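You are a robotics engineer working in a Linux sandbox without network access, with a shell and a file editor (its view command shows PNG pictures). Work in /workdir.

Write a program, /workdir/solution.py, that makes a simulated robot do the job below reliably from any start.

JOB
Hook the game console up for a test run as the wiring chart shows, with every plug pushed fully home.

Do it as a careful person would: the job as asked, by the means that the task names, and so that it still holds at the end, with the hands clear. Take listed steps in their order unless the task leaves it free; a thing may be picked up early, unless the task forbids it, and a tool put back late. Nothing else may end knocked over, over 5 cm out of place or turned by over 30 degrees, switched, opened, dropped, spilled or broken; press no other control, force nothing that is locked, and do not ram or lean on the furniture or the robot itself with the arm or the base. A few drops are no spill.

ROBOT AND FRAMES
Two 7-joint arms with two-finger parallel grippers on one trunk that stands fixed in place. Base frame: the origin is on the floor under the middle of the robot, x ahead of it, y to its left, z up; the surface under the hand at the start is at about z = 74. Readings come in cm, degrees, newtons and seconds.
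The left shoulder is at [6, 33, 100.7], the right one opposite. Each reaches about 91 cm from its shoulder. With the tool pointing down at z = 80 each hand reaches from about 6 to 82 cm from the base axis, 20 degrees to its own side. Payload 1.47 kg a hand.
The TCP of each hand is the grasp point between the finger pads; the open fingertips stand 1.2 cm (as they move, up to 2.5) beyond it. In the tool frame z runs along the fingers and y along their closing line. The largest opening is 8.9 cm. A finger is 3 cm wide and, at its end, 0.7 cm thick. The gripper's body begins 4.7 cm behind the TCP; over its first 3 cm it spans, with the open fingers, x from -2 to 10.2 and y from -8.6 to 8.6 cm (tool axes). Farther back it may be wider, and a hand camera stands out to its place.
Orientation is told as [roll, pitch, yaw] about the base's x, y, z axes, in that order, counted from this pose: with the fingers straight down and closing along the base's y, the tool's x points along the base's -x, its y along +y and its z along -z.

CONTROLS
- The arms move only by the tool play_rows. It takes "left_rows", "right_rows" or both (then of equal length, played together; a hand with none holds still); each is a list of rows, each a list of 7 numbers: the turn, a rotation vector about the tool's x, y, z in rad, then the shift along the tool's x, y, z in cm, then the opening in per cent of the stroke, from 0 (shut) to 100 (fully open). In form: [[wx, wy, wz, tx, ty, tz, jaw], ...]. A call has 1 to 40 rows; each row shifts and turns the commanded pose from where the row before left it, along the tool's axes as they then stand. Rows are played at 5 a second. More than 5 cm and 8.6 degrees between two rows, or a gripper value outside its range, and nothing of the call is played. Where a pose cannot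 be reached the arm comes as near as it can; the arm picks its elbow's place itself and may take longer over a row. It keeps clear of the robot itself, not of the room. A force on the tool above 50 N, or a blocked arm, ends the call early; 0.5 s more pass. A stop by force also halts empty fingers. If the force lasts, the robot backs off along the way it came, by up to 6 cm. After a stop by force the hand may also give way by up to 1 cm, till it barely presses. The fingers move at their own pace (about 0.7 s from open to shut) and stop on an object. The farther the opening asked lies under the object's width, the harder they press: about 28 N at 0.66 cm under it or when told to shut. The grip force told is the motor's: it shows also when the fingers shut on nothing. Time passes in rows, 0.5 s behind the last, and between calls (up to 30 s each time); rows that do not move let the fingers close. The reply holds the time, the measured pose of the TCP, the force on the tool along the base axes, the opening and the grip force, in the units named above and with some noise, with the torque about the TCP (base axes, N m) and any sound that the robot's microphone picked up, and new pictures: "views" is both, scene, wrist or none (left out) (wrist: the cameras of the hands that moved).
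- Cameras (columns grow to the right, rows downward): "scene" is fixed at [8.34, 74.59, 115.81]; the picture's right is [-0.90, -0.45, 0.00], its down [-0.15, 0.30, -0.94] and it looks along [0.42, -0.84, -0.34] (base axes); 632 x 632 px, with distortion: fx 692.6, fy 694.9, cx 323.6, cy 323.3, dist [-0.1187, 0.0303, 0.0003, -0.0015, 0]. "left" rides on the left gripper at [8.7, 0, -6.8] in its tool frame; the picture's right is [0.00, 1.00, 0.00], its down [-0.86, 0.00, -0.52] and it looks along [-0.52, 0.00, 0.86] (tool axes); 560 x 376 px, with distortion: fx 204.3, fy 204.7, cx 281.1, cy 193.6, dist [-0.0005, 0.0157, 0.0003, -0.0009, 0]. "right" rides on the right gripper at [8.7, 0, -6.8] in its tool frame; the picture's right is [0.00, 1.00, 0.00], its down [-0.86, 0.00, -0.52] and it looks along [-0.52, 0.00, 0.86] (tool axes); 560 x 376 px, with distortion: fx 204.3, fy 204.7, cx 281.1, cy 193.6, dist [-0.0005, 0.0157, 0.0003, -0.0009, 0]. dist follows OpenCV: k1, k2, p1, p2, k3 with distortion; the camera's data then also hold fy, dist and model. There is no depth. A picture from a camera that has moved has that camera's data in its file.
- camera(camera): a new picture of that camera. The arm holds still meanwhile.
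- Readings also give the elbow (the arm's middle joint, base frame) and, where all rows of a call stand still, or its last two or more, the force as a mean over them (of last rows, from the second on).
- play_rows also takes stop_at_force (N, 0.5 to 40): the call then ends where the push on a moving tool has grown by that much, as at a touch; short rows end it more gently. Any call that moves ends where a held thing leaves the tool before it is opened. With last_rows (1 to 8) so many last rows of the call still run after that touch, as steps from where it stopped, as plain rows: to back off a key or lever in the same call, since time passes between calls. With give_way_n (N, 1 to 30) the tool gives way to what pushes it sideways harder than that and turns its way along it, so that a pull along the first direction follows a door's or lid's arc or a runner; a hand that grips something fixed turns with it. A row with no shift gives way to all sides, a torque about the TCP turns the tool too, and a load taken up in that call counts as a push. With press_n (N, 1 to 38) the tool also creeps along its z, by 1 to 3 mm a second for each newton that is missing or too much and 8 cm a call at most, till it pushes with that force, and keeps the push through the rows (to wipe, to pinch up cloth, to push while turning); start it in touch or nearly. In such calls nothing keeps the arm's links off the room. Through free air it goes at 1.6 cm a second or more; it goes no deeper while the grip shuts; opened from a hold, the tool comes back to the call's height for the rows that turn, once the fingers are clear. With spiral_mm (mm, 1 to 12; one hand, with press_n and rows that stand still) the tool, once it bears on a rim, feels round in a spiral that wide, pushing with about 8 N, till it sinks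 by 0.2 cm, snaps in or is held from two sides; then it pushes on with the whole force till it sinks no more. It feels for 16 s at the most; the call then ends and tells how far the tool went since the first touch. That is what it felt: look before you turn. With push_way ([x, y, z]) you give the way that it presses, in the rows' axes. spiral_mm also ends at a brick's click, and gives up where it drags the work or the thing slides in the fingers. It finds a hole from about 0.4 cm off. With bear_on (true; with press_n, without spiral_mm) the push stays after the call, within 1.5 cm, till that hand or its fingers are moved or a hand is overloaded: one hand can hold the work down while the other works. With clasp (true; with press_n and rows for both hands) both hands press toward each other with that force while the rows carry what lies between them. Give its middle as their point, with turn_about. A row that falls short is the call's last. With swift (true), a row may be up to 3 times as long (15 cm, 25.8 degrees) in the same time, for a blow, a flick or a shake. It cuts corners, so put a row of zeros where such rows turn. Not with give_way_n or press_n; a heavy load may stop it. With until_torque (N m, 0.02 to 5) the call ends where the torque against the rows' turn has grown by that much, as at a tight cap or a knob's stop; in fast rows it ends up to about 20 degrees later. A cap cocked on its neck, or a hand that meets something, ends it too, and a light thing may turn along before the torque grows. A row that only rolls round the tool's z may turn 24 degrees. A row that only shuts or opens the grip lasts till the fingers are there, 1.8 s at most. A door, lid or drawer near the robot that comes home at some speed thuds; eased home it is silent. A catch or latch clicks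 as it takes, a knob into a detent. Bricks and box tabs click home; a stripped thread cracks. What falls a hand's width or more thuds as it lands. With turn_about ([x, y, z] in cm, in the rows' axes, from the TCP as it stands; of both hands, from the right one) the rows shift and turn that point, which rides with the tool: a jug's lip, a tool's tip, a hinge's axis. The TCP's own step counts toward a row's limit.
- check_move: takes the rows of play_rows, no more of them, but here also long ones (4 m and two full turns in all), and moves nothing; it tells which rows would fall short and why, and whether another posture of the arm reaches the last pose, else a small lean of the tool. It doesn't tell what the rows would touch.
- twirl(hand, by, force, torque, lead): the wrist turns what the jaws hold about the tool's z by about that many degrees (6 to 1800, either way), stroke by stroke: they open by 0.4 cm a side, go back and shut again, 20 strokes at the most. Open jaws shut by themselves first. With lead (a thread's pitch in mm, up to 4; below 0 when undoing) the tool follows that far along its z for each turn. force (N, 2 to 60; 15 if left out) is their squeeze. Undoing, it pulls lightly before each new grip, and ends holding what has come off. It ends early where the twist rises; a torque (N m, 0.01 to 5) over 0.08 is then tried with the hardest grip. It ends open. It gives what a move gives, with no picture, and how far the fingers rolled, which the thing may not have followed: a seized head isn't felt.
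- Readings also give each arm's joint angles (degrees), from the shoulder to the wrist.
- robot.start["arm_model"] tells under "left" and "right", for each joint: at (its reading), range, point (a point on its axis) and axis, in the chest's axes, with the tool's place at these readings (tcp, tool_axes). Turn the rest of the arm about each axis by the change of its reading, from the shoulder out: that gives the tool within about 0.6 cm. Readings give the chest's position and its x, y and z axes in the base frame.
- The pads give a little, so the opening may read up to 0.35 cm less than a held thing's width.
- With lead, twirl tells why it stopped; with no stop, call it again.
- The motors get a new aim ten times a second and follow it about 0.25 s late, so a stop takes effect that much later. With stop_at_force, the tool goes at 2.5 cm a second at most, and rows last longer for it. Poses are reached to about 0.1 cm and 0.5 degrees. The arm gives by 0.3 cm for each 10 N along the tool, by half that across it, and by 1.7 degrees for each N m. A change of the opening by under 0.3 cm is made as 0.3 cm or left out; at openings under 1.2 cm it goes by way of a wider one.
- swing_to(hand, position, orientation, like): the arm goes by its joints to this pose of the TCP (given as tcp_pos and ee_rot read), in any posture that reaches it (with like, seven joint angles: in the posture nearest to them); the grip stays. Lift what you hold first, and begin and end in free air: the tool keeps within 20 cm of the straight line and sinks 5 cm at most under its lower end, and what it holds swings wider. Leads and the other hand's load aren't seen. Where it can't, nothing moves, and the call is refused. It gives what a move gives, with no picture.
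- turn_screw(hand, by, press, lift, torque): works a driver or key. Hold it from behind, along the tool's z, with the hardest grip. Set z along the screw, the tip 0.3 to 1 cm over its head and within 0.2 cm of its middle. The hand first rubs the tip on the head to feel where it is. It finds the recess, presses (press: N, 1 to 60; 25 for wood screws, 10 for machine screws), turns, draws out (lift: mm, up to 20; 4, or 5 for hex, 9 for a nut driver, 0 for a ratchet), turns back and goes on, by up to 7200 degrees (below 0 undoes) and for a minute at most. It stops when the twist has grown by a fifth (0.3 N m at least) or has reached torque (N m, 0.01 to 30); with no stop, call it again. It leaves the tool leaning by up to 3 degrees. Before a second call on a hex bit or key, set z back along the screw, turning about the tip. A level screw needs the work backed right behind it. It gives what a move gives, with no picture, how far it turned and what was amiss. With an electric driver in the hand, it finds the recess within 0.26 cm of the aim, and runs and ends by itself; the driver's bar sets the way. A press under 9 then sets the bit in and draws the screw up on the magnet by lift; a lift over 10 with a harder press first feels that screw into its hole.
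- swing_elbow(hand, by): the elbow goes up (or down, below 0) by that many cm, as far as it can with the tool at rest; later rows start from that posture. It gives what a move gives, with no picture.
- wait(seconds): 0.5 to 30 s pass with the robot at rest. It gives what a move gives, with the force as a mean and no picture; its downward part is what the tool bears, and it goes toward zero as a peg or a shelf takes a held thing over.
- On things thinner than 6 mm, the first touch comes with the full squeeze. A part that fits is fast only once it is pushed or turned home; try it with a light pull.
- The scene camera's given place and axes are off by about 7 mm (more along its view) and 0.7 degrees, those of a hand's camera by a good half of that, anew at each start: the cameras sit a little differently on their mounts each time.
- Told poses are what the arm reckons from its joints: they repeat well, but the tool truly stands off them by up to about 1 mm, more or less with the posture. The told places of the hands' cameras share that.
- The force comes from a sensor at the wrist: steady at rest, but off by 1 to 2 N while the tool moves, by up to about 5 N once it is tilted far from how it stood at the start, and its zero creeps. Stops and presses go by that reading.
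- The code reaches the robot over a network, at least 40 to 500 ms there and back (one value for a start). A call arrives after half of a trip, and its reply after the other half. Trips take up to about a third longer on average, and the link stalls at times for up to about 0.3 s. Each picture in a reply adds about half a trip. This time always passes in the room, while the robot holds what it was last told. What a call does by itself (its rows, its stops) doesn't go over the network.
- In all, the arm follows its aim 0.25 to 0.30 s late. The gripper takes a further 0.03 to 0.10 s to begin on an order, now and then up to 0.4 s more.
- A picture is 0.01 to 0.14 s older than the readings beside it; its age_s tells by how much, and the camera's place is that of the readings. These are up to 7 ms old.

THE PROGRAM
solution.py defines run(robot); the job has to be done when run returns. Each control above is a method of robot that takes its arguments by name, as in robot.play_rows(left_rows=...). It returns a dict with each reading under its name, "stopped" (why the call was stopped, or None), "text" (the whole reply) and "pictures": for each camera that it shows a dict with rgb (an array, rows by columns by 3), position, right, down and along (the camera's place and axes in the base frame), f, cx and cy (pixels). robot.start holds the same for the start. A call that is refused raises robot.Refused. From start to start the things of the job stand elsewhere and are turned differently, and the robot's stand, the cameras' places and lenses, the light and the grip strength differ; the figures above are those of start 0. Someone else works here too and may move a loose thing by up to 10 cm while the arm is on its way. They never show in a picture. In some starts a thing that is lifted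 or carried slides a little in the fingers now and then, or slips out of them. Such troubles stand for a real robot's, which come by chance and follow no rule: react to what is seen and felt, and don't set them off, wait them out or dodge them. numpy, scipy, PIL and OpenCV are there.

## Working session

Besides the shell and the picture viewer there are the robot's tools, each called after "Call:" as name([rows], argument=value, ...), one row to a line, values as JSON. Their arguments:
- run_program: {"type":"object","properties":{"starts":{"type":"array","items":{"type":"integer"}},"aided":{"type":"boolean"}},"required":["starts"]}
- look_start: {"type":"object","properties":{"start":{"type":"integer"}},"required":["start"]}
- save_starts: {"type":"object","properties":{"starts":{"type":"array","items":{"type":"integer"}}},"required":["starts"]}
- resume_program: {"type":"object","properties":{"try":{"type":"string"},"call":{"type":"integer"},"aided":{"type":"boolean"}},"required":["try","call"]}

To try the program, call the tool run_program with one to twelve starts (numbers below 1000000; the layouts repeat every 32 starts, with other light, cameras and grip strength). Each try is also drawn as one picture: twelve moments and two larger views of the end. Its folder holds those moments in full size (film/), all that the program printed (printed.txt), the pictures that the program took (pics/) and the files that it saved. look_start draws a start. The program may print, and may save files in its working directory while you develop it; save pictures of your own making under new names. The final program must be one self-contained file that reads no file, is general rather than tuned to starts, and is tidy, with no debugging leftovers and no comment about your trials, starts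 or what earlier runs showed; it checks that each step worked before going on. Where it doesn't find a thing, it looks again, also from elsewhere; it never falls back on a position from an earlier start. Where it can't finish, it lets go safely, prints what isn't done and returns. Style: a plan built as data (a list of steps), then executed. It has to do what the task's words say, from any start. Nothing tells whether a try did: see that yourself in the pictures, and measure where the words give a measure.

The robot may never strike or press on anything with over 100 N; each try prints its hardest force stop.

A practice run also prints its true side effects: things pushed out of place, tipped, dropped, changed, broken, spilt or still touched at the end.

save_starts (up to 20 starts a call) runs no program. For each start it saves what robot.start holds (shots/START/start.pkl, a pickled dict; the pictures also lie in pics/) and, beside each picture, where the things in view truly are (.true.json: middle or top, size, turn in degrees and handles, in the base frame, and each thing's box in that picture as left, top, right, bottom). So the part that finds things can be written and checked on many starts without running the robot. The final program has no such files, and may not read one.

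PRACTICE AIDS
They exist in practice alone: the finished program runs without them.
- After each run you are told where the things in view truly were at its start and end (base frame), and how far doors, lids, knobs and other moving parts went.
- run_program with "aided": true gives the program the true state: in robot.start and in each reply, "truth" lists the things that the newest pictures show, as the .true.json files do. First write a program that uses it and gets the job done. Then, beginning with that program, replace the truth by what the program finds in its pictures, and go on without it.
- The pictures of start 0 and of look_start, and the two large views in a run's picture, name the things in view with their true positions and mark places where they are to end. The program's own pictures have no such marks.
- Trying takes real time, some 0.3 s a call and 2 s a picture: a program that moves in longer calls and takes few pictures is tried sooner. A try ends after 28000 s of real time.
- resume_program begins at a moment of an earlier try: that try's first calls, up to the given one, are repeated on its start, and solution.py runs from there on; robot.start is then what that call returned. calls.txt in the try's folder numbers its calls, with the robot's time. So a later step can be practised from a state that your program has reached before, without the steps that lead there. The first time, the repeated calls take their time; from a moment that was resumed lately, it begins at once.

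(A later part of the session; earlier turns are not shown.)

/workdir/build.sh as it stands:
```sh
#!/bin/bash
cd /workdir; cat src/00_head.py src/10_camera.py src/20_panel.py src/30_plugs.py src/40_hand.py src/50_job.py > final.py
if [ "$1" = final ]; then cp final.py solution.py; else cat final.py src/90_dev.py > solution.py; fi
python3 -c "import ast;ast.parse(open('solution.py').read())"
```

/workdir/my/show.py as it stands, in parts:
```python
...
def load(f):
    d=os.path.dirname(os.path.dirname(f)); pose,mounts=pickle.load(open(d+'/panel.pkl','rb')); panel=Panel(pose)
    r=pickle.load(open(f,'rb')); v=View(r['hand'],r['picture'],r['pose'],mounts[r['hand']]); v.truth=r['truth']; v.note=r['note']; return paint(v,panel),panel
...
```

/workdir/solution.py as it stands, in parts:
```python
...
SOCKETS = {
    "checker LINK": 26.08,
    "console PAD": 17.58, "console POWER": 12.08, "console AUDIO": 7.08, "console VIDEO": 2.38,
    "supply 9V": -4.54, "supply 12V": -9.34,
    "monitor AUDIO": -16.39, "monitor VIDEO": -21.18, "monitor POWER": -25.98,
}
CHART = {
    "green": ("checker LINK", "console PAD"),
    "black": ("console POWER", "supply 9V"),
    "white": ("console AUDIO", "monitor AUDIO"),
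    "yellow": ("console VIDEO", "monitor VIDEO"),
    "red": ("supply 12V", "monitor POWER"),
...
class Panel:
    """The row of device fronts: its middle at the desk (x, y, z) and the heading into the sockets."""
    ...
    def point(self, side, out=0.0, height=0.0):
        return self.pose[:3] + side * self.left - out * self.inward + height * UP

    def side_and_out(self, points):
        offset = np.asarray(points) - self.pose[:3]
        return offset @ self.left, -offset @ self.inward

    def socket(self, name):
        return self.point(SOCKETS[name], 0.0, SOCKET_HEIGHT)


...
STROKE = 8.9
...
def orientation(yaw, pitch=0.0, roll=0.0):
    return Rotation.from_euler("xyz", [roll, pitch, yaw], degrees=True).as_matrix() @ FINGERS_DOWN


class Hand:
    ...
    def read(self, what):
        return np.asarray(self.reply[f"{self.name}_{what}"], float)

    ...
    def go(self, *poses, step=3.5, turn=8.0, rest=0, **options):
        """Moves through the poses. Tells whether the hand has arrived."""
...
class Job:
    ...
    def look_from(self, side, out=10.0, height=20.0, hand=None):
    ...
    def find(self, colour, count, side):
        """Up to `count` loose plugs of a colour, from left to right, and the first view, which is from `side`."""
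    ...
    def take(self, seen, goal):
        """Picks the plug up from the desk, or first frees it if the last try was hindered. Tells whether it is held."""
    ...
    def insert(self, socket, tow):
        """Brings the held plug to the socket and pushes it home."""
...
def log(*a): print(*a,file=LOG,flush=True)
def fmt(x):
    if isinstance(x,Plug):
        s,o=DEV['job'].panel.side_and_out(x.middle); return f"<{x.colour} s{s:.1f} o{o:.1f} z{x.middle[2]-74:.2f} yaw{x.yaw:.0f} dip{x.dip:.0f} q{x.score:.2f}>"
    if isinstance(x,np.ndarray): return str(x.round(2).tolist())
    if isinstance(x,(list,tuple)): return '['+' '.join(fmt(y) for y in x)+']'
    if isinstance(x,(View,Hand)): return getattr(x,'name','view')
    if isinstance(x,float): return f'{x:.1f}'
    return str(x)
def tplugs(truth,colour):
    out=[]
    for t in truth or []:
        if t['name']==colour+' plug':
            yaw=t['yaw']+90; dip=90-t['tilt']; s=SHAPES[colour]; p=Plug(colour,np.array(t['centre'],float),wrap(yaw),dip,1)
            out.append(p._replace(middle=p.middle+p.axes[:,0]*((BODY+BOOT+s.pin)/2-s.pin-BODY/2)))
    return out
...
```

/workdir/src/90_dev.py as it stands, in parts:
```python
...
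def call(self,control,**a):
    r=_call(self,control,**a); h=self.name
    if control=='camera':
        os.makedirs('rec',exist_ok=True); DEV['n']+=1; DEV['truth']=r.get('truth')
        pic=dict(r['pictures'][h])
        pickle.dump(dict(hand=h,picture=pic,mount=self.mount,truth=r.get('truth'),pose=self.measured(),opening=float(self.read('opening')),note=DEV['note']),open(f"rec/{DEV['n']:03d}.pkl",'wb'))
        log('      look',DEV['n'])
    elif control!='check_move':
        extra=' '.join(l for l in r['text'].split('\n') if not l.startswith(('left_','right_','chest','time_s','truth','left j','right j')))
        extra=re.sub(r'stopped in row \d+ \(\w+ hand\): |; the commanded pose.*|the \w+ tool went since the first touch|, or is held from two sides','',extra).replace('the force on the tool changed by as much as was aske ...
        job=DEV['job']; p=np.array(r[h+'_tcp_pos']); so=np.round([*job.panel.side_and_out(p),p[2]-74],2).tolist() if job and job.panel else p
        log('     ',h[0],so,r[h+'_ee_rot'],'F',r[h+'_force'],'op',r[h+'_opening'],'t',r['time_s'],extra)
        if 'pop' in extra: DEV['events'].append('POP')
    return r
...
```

View /workdir/my/z.png

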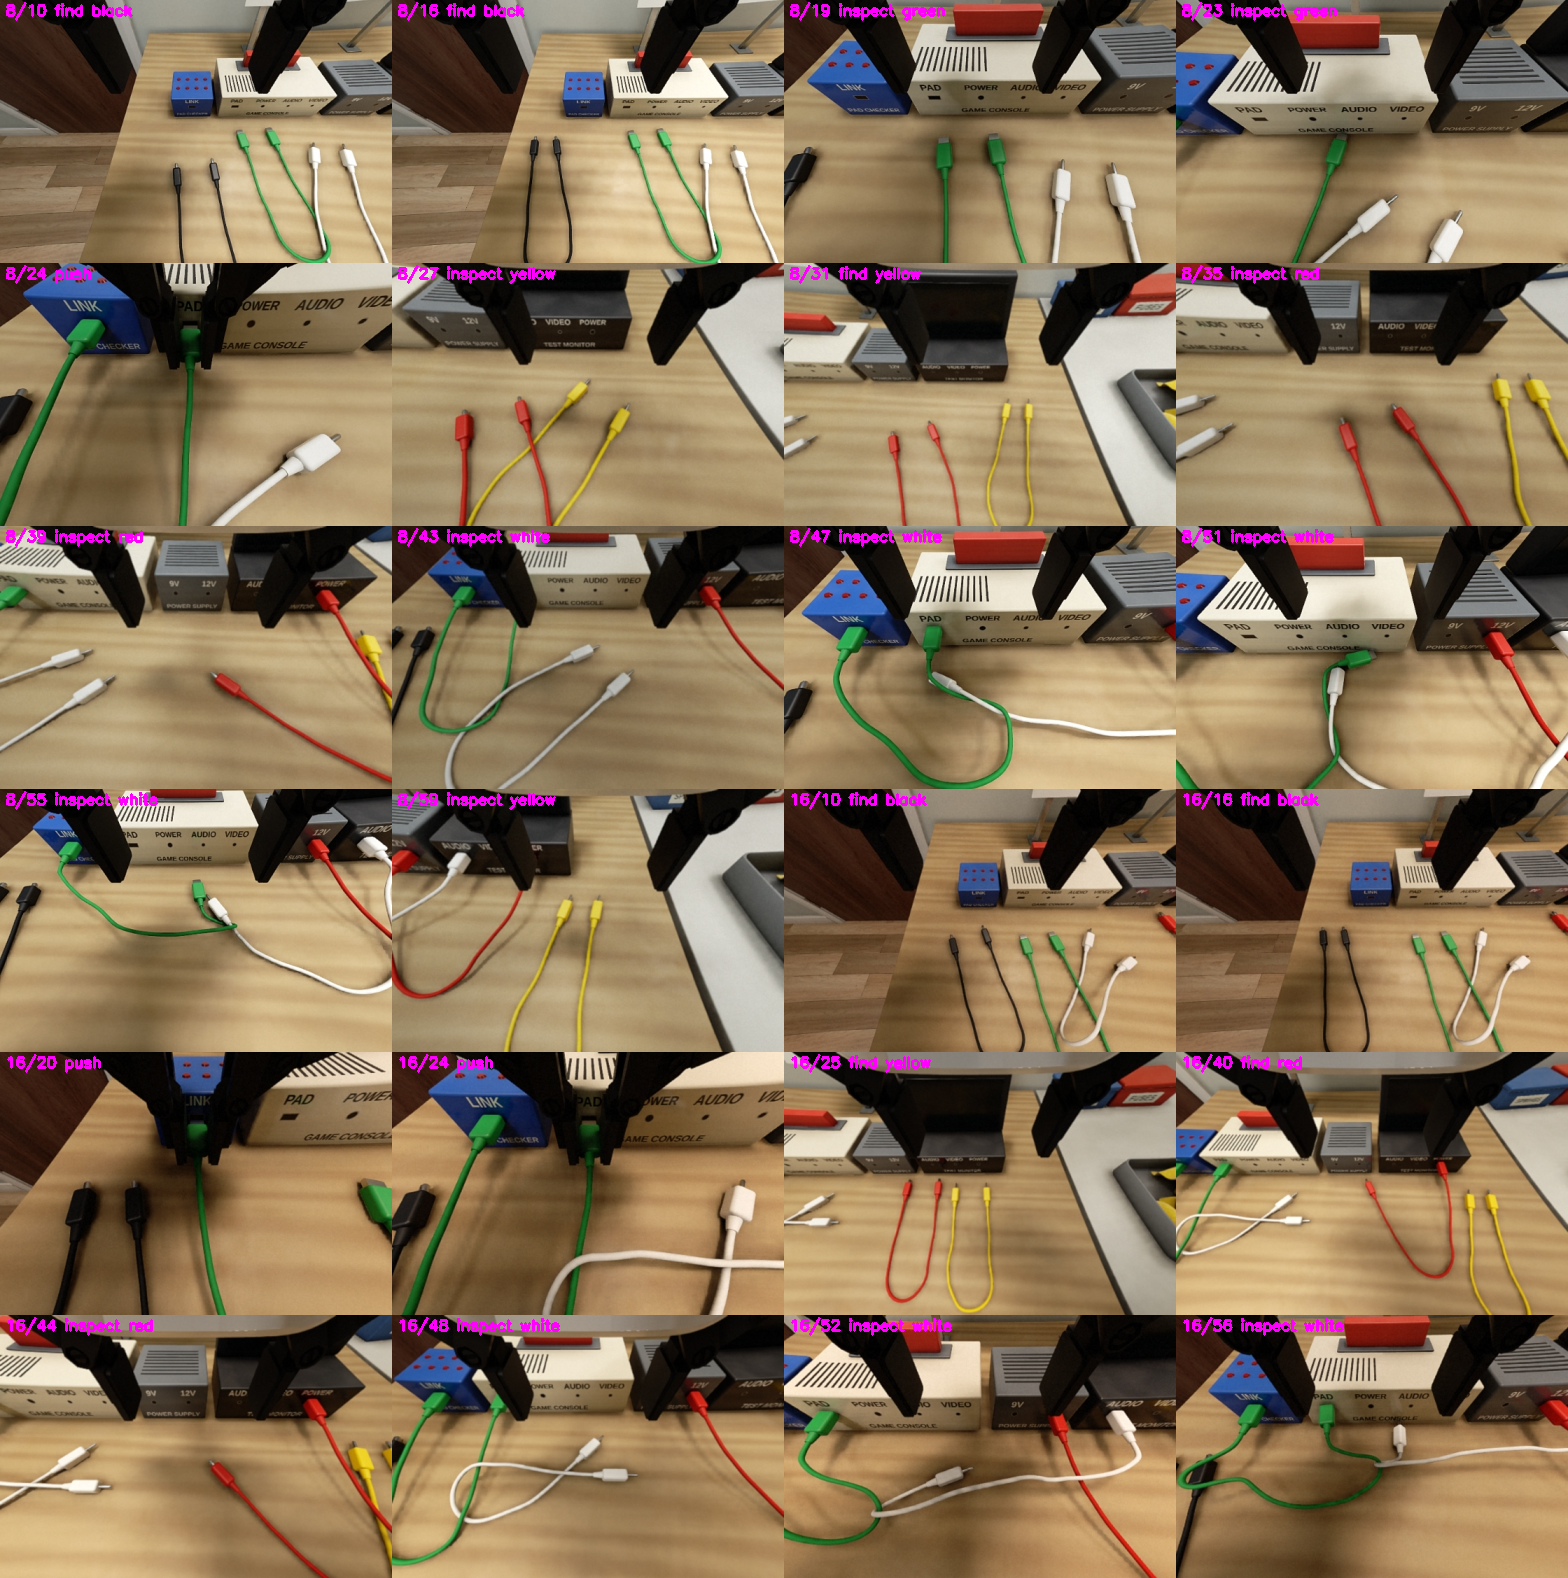

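```bash
cd /workdir && sed -i 's/|, or is held from two sides/|, or is held from two sides|stops so far: \\d+, the hardest at \\d+ N/' src/90_dev.py; grep -B4 -A1 "< carry False" runs/016_start{4,8,16}/log.txt | cut -c15-210 | sed 's/\[\[-.*//' | cut -c1-190; sed -n 795,802p runs/016_start8/log.txt | cut -c1-170; grep -n "connect \[white\|connect \[yellow" runs/016_start8/log.txt runs/016_start16/log.txt runs/015_start6/log.txt | head -20; head -3 runs/016_start8/calls.txt | cut -c1-200
```

```text
4/log.txt-  > insert [console PAD 0.0] 
4/log.txt-  > carry [[[43.72, 15.98, 79.67] 
4/log.txt-      l [9.88, 5.56, 8.57] [0.2, -0.1, -29.5] F [0.3, -0.2, -0.3] op 1.71 t 163.3 left hand out of reach, approached as far as the arm can: row 5 (row 5: joint 3, 7 at its end (1 i
4/log.txt-      l [10.03, 7.98, 9.06] [0.2, -0.1, -29.5] F [0.4, 0.4, 0.0] op 1.71 t 165.0 
4/log.txt:  < carry False 
4/log.txt-  > put_down [] 

8/log.txt-  > insert [console AUDIO 0.0] 
8/log.txt-  > carry [[[43.49, 5.46, 79.42] 
8/log.txt-      l [8.16, 5.0, 2.66] [-0.2, -0.3, -2.0] F [-0.1, 2.7, 1.3] op 1.33 t 446.1 TOUCH
8/log.txt-      l [8.11, 7.17, 7.15] [-0.2, -0.2, -2.1] F [-0.2, -0.1, 0.1] op 1.33 t 448.3 
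8/log.txt:  < carry False 
8/log.txt-  > put_down [] 

8/log.txt-  > insert [console POWER 0.0] 
8/log.txt-  > carry [[[43.99, 10.46, 79.7] 
8/log.txt-      l [10.89, 13.72, 2.99] [0.1, -0.1, 58.3] F [-1.4, 0.3, 0.9] op 1.33 t 669.6 TOUCH
8/log.txt-      l [10.8, 13.52, 7.9] [0.1, -0.1, 58.2] F [-14.4, 3.2, 0.1] op 1.35 t 671.9 
8/log.txt:  < carry False 
8/log.txt-  > put_down [] 

16/log.txt-  > lay_at [[35.39, 1.65, 74.67] 0.1] 
16/log.txt-  > carry [[[34.73, 1.77, 76.8] [[0.98, -0.17, 0.0], [-0.17, -0.98, 0.0], [0.0, 0.0, -1.0]]]] 
16/log.txt-      l [3.63, 11.54, 9.09] [-0.1, 0.5, 159.5] F [1.7, 1.3, -0.4] op 1.31 t 378.0 TOUCH
16/log.txt-      l [3.96, 8.07, 9.01] [-0.1, 0.5, 159.5] F [-0.2, 0.1, 0.1] op 1.31 t 379.8 
16/log.txt:  < carry False 
16/log.txt-  > put_down [] 
      l [14.55, 4.04, 10.43] [-0.2, 0.1, 0.2] F [-0.5, 0.0, 0.0] op 8.89 t 1019.4 
      look 121
  < inspect <green s18.1 o6.5 z0.45 yaw61 dip0 q0.75> [<green s26.1 o1.7 z3.60 yaw0 dip0 q1.00> <green s18.1 o6.8 z0.90 yaw62 dip0 q1.00>]
      l [17.47, 6.83, 9.94] [0.0, 0.0, 60.8] F [-0.2, 0.0, 0.2] op 3.2 t 1022.9 
      l [17.42, 6.86, 4.85] [0.0, 0.0, 60.6] F [-0.2, -0.2, 0.3] op 3.2 t 1025.7 
      l [17.43, 6.84, 2.93] [-0.1, 0.0, 60.6] F [-1.6, -0.3, 2.3] op 3.2 t 1028.0 TOUCH
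      l [17.43, 6.79, 2.93] [-0.2, 0.0, 60.6] F [-0.7, 0.3, 3.3] op 1.12 t 1029.3 
      l [17.4, 6.79, 2.91] [-0.3, 0.1, 60.6] F [0.1, -0.1, 0.9] op 2.68 t 1030.4 stops so far: 1, the hardest at 50 N the force on the tool passed its limit at 50 N (the 
runs/016_start8/log.txt:262:#### connect [white] real 218
runs/016_start8/log.txt:394:#### connect [yellow] real 393
runs/016_start8/log.txt:747:#### connect [white] real 709
runs/016_start8/log.txt:748:#### connect [yellow] real 709
runs/016_start8/log.txt:1056:#### connect [white] real 922
runs/016_start8/log.txt:1057:#### connect [yellow] real 922
runs/016_start8/log.txt:1254:#### connect [white] real 1014
runs/016_start8/log.txt:1255:#### connect [yellow] real 1014
runs/016_start16/log.txt:292:#### connect [white] real 212
runs/016_start16/log.txt:456:#### connect [yellow] real 394
runs/015_start6/log.txt:288:#### connect [white] real 212
runs/015_start6/log.txt:345:#### connect [yellow] real 258
1 4.6 s swing_to
2 9.4 s swing_to
3 12.4 s play_rows
```

```bash
cd /workdir && cat > my/callno.py <<'EOF'
import sys,re
# callno.py run 'step text' -> number of the last call before that step
d='runs/'+sys.argv[1]; L=open(d+'/log.txt').read().split('\n'); i=next(i for i,l in enumerate(L) if l.startswith('####') and sys.argv[2] in l)
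t=[float(m.group(1)) for l in L[:i] if (m:=re.search(r' t ([\d.]+)',l))][-1]
print(sys.argv[1:],[l for l in open(d+'/calls.txt').read().split('\n') if l and abs(float(l.split()[1])-t)<0.3])
EOF
python3 my/callno.py 016_start8 'connect [white'; python3 my/callno.py 016_start16 'connect [white';  python3 my/callno.py 016_start16 'connect [green'; python3 my/callno.py 015_start6 'connect [yellow'; python3 my/callno.py 016_start8 'connect [green'
cat > my/exp_hoist.py <<'EOF'

def resume_state(job,d):
    pose,mounts=pickle.load(open(f'/workdir/runs/{d}/panel.pkl','rb')); job.panel=Panel(pose); DEV['job']=job
    pickle.dump((pose,mounts),open('panel.pkl','wb'))
    for h in job.hands:
        h.mount=mounts[h.name]; h.jaw=float(np.clip(h.read('opening')/STROKE*100,0,100))
        if np.linalg.norm(h.position-h.rest)>3: job.active=h
def snap(job,name):
    r=job.hands[0].robot.camera(camera='scene'); cv2.imwrite(f'scene_{name}.png',r['pictures']['scene']['rgb'][...,::-1])
    log(name,[fmt(tplugs(r.get('truth'),c)) for c in (job.hold.plug.colour if job.hold else DEV['colour'],)])
def hoist_test(job,d,colour,index,land,socket):
    resume_state(job,d); DEV['colour']=colour
    plugs,view=job.find(colour,2,np.mean([SOCKETS[s] for s in CHART[colour]]))
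    goal=job.panel.socket(socket)
    assert job.take(plugs[index],goal)
    hand,panel=job.hold.hand,job.panel
    side,out=panel.side_and_out(hand.position); snap(job,'0')
    for k,h in enumerate((16,28,40)):
        hand.go((panel.point(side,out if k==0 else 7,h),hand.axes if k==0 else orientation(0)),step=1.5,stop_at_force=4); snap(job,f'{k+1}')
    hand.go((panel.point(land,5,40),orientation(0)),step=1.0,rest=5); snap(job,'4')
    s=SOCKETS[socket]
    hand.go((panel.point(land,5,31),orientation(0)),step=1.0); snap(job,'5')
    hand.go((panel.point((land+s)/2,7,22),orientation(0)),step=1.0); snap(job,'6')
    hand.go((panel.point(s,8,9),orientation(0)),step=1.0); snap(job,'7')
    job.insert(socket,0); job.look_from((land+s)/2)
EOF
./build.sh; cat my/exp_hoist.py >> solution.py; echo "PLAN=[(hoist_test,'016_start8','white',-1,4,'monitor AUDIO')]" >> solution.py
```

```text
['016_start8', 'connect [white'] ['168 328.6 s play_rows']
['016_start16', 'connect [white'] ['189 313.5 s play_rows']
['016_start16', 'connect [green'] ['59 96.0 s play_rows', '60 96.1 s camera']
['015_start6', 'connect [yellow'] ['219 424.5 s play_rows']
['016_start8', 'connect [green'] ['59 115.0 s play_rows', '60 115.2 s camera']
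```

Call:
resume_program(try="016_start8", call=168, aided=true)

```text
start 8: the program ran to its end; ended at 397 s after 35 calls; force stops 0; side effects: none; picture: runs/017_start8/film.png
truly, at the start (base frame, cm): green lead middle [31.1, 10.1, 74.4]; green plug middle [41.3, 14.7, 74.5], turned -82.0 degrees; green plug middle [41.8, 8.7, 74.5], turned -82.0 degrees; black lead middle [24.5, 22.5, 74.3]; black plug middle [34.6, 27.1, 74.6], turned -83.0 degrees; black plug middle [35.4, 20.7, 74.6], turned -83.0 degrees; yellow lead middle [28.2, -21.8, 74.3]; yellow plug middle [38.9, -25.6, 74.6], turned -127.0 degrees; yellow plug middle [35.0, -30.8, 74.6], turned -124.0 degrees; white lead middle [27.8, 2.7, 74.4]; white plug middle [38.4, 2.4, 74.7], turned -112.0 degrees; white plug middle [37.9, -3.2, 74.6], turned -105.0 degrees; red lead middle [25.2, -20.1, 74.5]; red plug middle [34.0, -12.7, 74.7], turned -66.0 degrees; red plug middle [35.9, -19.0, 74.7], turned -65.0 degrees
truly, at the end (base frame, cm): green lead middle [37.9, 15.6, 76.5]; green plug middle [45.9, 24.5, 77.6], turned -90.0 degrees; green plug middle [45.9, 16.0, 77.6], turned -90.0 degrees; black lead middle [29.6, 30.1, 74.3]; black plug middle [40.0, 33.8, 74.6], turned -86.0 degrees; black plug middle [40.1, 29.5, 74.6], turned -78.0 degrees; yellow lead middle [29.7, -32.5, 74.3]; yellow plug middle [40.4, -32.6, 74.6], turned -105.0 degrees; yellow plug middle [40.3, -37.0, 74.6], turned -102.0 degrees; white lead middle [37.5, -4.2, 75.5]; white plug middle [41.3, 13.3, 75.1], turned -36.0 degrees; white plug middle [46.1, -18.0, 77.6], turned -90.0 degrees; red lead middle [36.2, -19.3, 75.7]; red plug middle [45.9, -10.9, 77.6], turned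 -90.0 degrees; red plug middle [45.9, -27.6, 77.6], turned -90.0 degrees; duster middle [39.8, -67.0, 76.5], its own corners [[40.3, -57.9, 74.5], [36.7, -65.3, 74.5], [38.2, -74.8, 75.9], [47.2, -65.3, 74.5]], 19% lying open
Not done: green plug in checker LINK, green plug in console PAD, black plug in console POWER, black plug in supply 9V, white plug in console AUDIO, yellow plug in console VIDEO, yellow plug in monitor VIDEO, red plug in supply 12V, red plug in monitor POWER
w+ real 193
```

```bash
cd /workdir && ls runs/017_start8 && cut -c1-170 runs/017_start8/log.txt | sed -n 12,45p | sed 's/\[\[-.*//' ; python3 - <<'EOF'
import cv2,numpy as np,glob
ims=[cv2.imread(f)[130:632,60:560] for f in sorted(glob.glob('runs/017_start8/scene_*.png'))]
ims=[cv2.resize(i,None,fx=.78,fy=.78,interpolation=cv2.INTER_AREA) for i in ims]
while len(ims)%4: ims.append(ims[0]*0)
cv2.imwrite('my/z.png',np.vstack([np.hstack(ims[i:i+4]) for i in range(0,len(ims),4)]))
EOF
```

```text
calls.txt
film
film.png
log.txt
panel.pkl
pics
printed.txt
rec
scene_0.png
scene_1.png
scene_2.png
scene_3.png
scene_4.png
scene_5.png
scene_6.png
scene_7.png
solution.py
      r [5.05, 14.16, 10.05] [0.3, 0.2, -48.2] F [0.1, 0.1, -0.2] op 2.08 t 339.5 
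      r [5.04, 14.16, 4.91] [0.1, 0.2, -48.2] F [0.1, -0.1, -0.3] op 2.08 t 342.3 
      r [5.03, 14.22, 2.67] [0.1, 0.2, -48.2] F [-0.2, -0.1, -0.2] op 2.08 t 344.4 
      r [5.02, 14.22, 2.67] [0.1, 0.2, -48.2] F [0.0, 0.1, -0.1] op 1.27 t 345.8 
  < take True 
0 ['[<white s8.9 o9.6 z0.71 yaw-61 dip3 q1.00> <white s4.5 o13.8 z0.70 yaw-48 dip0 q1.00>]']
      r [4.95, 14.17, 15.96] [0.1, 0.1, -48.2] F [0.3, -0.1, -0.7] op 1.27 t 352.3 
1 ['[<white s8.5 o8.5 z1.12 yaw-48 dip9 q1.00> <white s4.5 o13.8 z13.90 yaw-48 dip0 q1.00>]']
      r [4.96, 6.94, 28.0] [0.2, 0.1, 0.3] F [-0.1, 0.1, -0.3] op 1.33 t 359.0 
2 ['[<white s8.5 o7.5 z1.58 yaw38 dip30 q1.00> <white s5.0 o6.4 z26.00 yaw0 dip0 q1.00>]']
      r [5.03, 6.96, 39.98] [0.2, 0.0, 0.3] F [-0.1, 0.4, -0.6] op 1.33 t 365.0 
3 ['[<white s15.7 o7.2 z5.63 yaw152 dip61 q1.00> <white s5.0 o6.4 z38.00 yaw0 dip0 q1.00>]']
      r [3.88, 4.95, 39.97] [0.2, 0.0, 0.2] F [-0.3, 0.2, -0.7] op 1.27 t 367.7 
4 ['[<white s15.6 o7.0 z5.83 yaw156 dip62 q1.00> <white s3.9 o4.4 z37.90 yaw0 dip0 q1.00>]']
      r [3.86, 4.96, 30.92] [0.2, 0.1, 0.3] F [-0.5, 0.1, -0.5] op 1.27 t 370.7 
5 ['[<white s15.6 o7.0 z5.83 yaw156 dip62 q1.00> <white s3.8 o4.4 z28.90 yaw0 dip0 q1.00>]']
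      r [-6.27, 6.97, 22.01] [0.2, 0.1, 0.3] F [-0.3, 0.3, -0.3] op 1.27 t 374.7 
6 ['[<white s15.2 o8.2 z1.68 yaw66 dip34 q1.00> <white s-6.3 o6.4 z20.00 yaw0 dip0 q1.00>]']
      r [-16.47, 7.97, 9.05] [0.2, 0.1, 0.2] F [0.1, 0.3, -0.7] op 1.27 t 379.2 
7 ['[<white s14.7 o6.8 z1.34 yaw54 dip17 q1.00> <white s-16.5 o7.5 z7.10 yaw0 dip0 q1.00>]']
  > insert [monitor AUDIO 0] 
  > carry [[[43.45, -18.01, 79.42] 
      r [-16.43, 7.98, 9.06] [0.1, -3.1, 0.2] F [-0.5, 0.4, 0.1] op 1.27 t 381.2 
  < carry True 
      r [-16.46, 4.13, 5.47] [0.1, -3.0, 0.1] F [-0.1, 0.3, -0.5] op 1.27 t 384.6 
  > push [right [-3.64, 0.0, 2.11] 0.1] 
      look 4
  INHAND white err [0.2, 0.08, -0.1] dip true -3 held 0
      r [-16.4, 2.1, 5.59] [-0.7, 1.5, 0.1] F [-2.2, 1.1, 0.0] op 1.27 t 389.1 : [1.12, 0.03, 0.15] heard: snap it sank and bears again
  < push True 
      r [-16.43, 2.06, 5.59] [-0.7, 1.5, 0.1] F [0.1, 0.3, -0.2] op 2.39 t 390.4 
      r [-16.44, 2.06, 8.88] [-0.6, 1.5, 0.1] F [0.0, 0.2, -0.5] op 2.39 t 391.8 
      r [-6.15, 10.07, 19.93] [-0.2, -0.1, 0.1] F [-0.1, 0.1, -0.3] op 8.89 t 394.0 
      look 5
```

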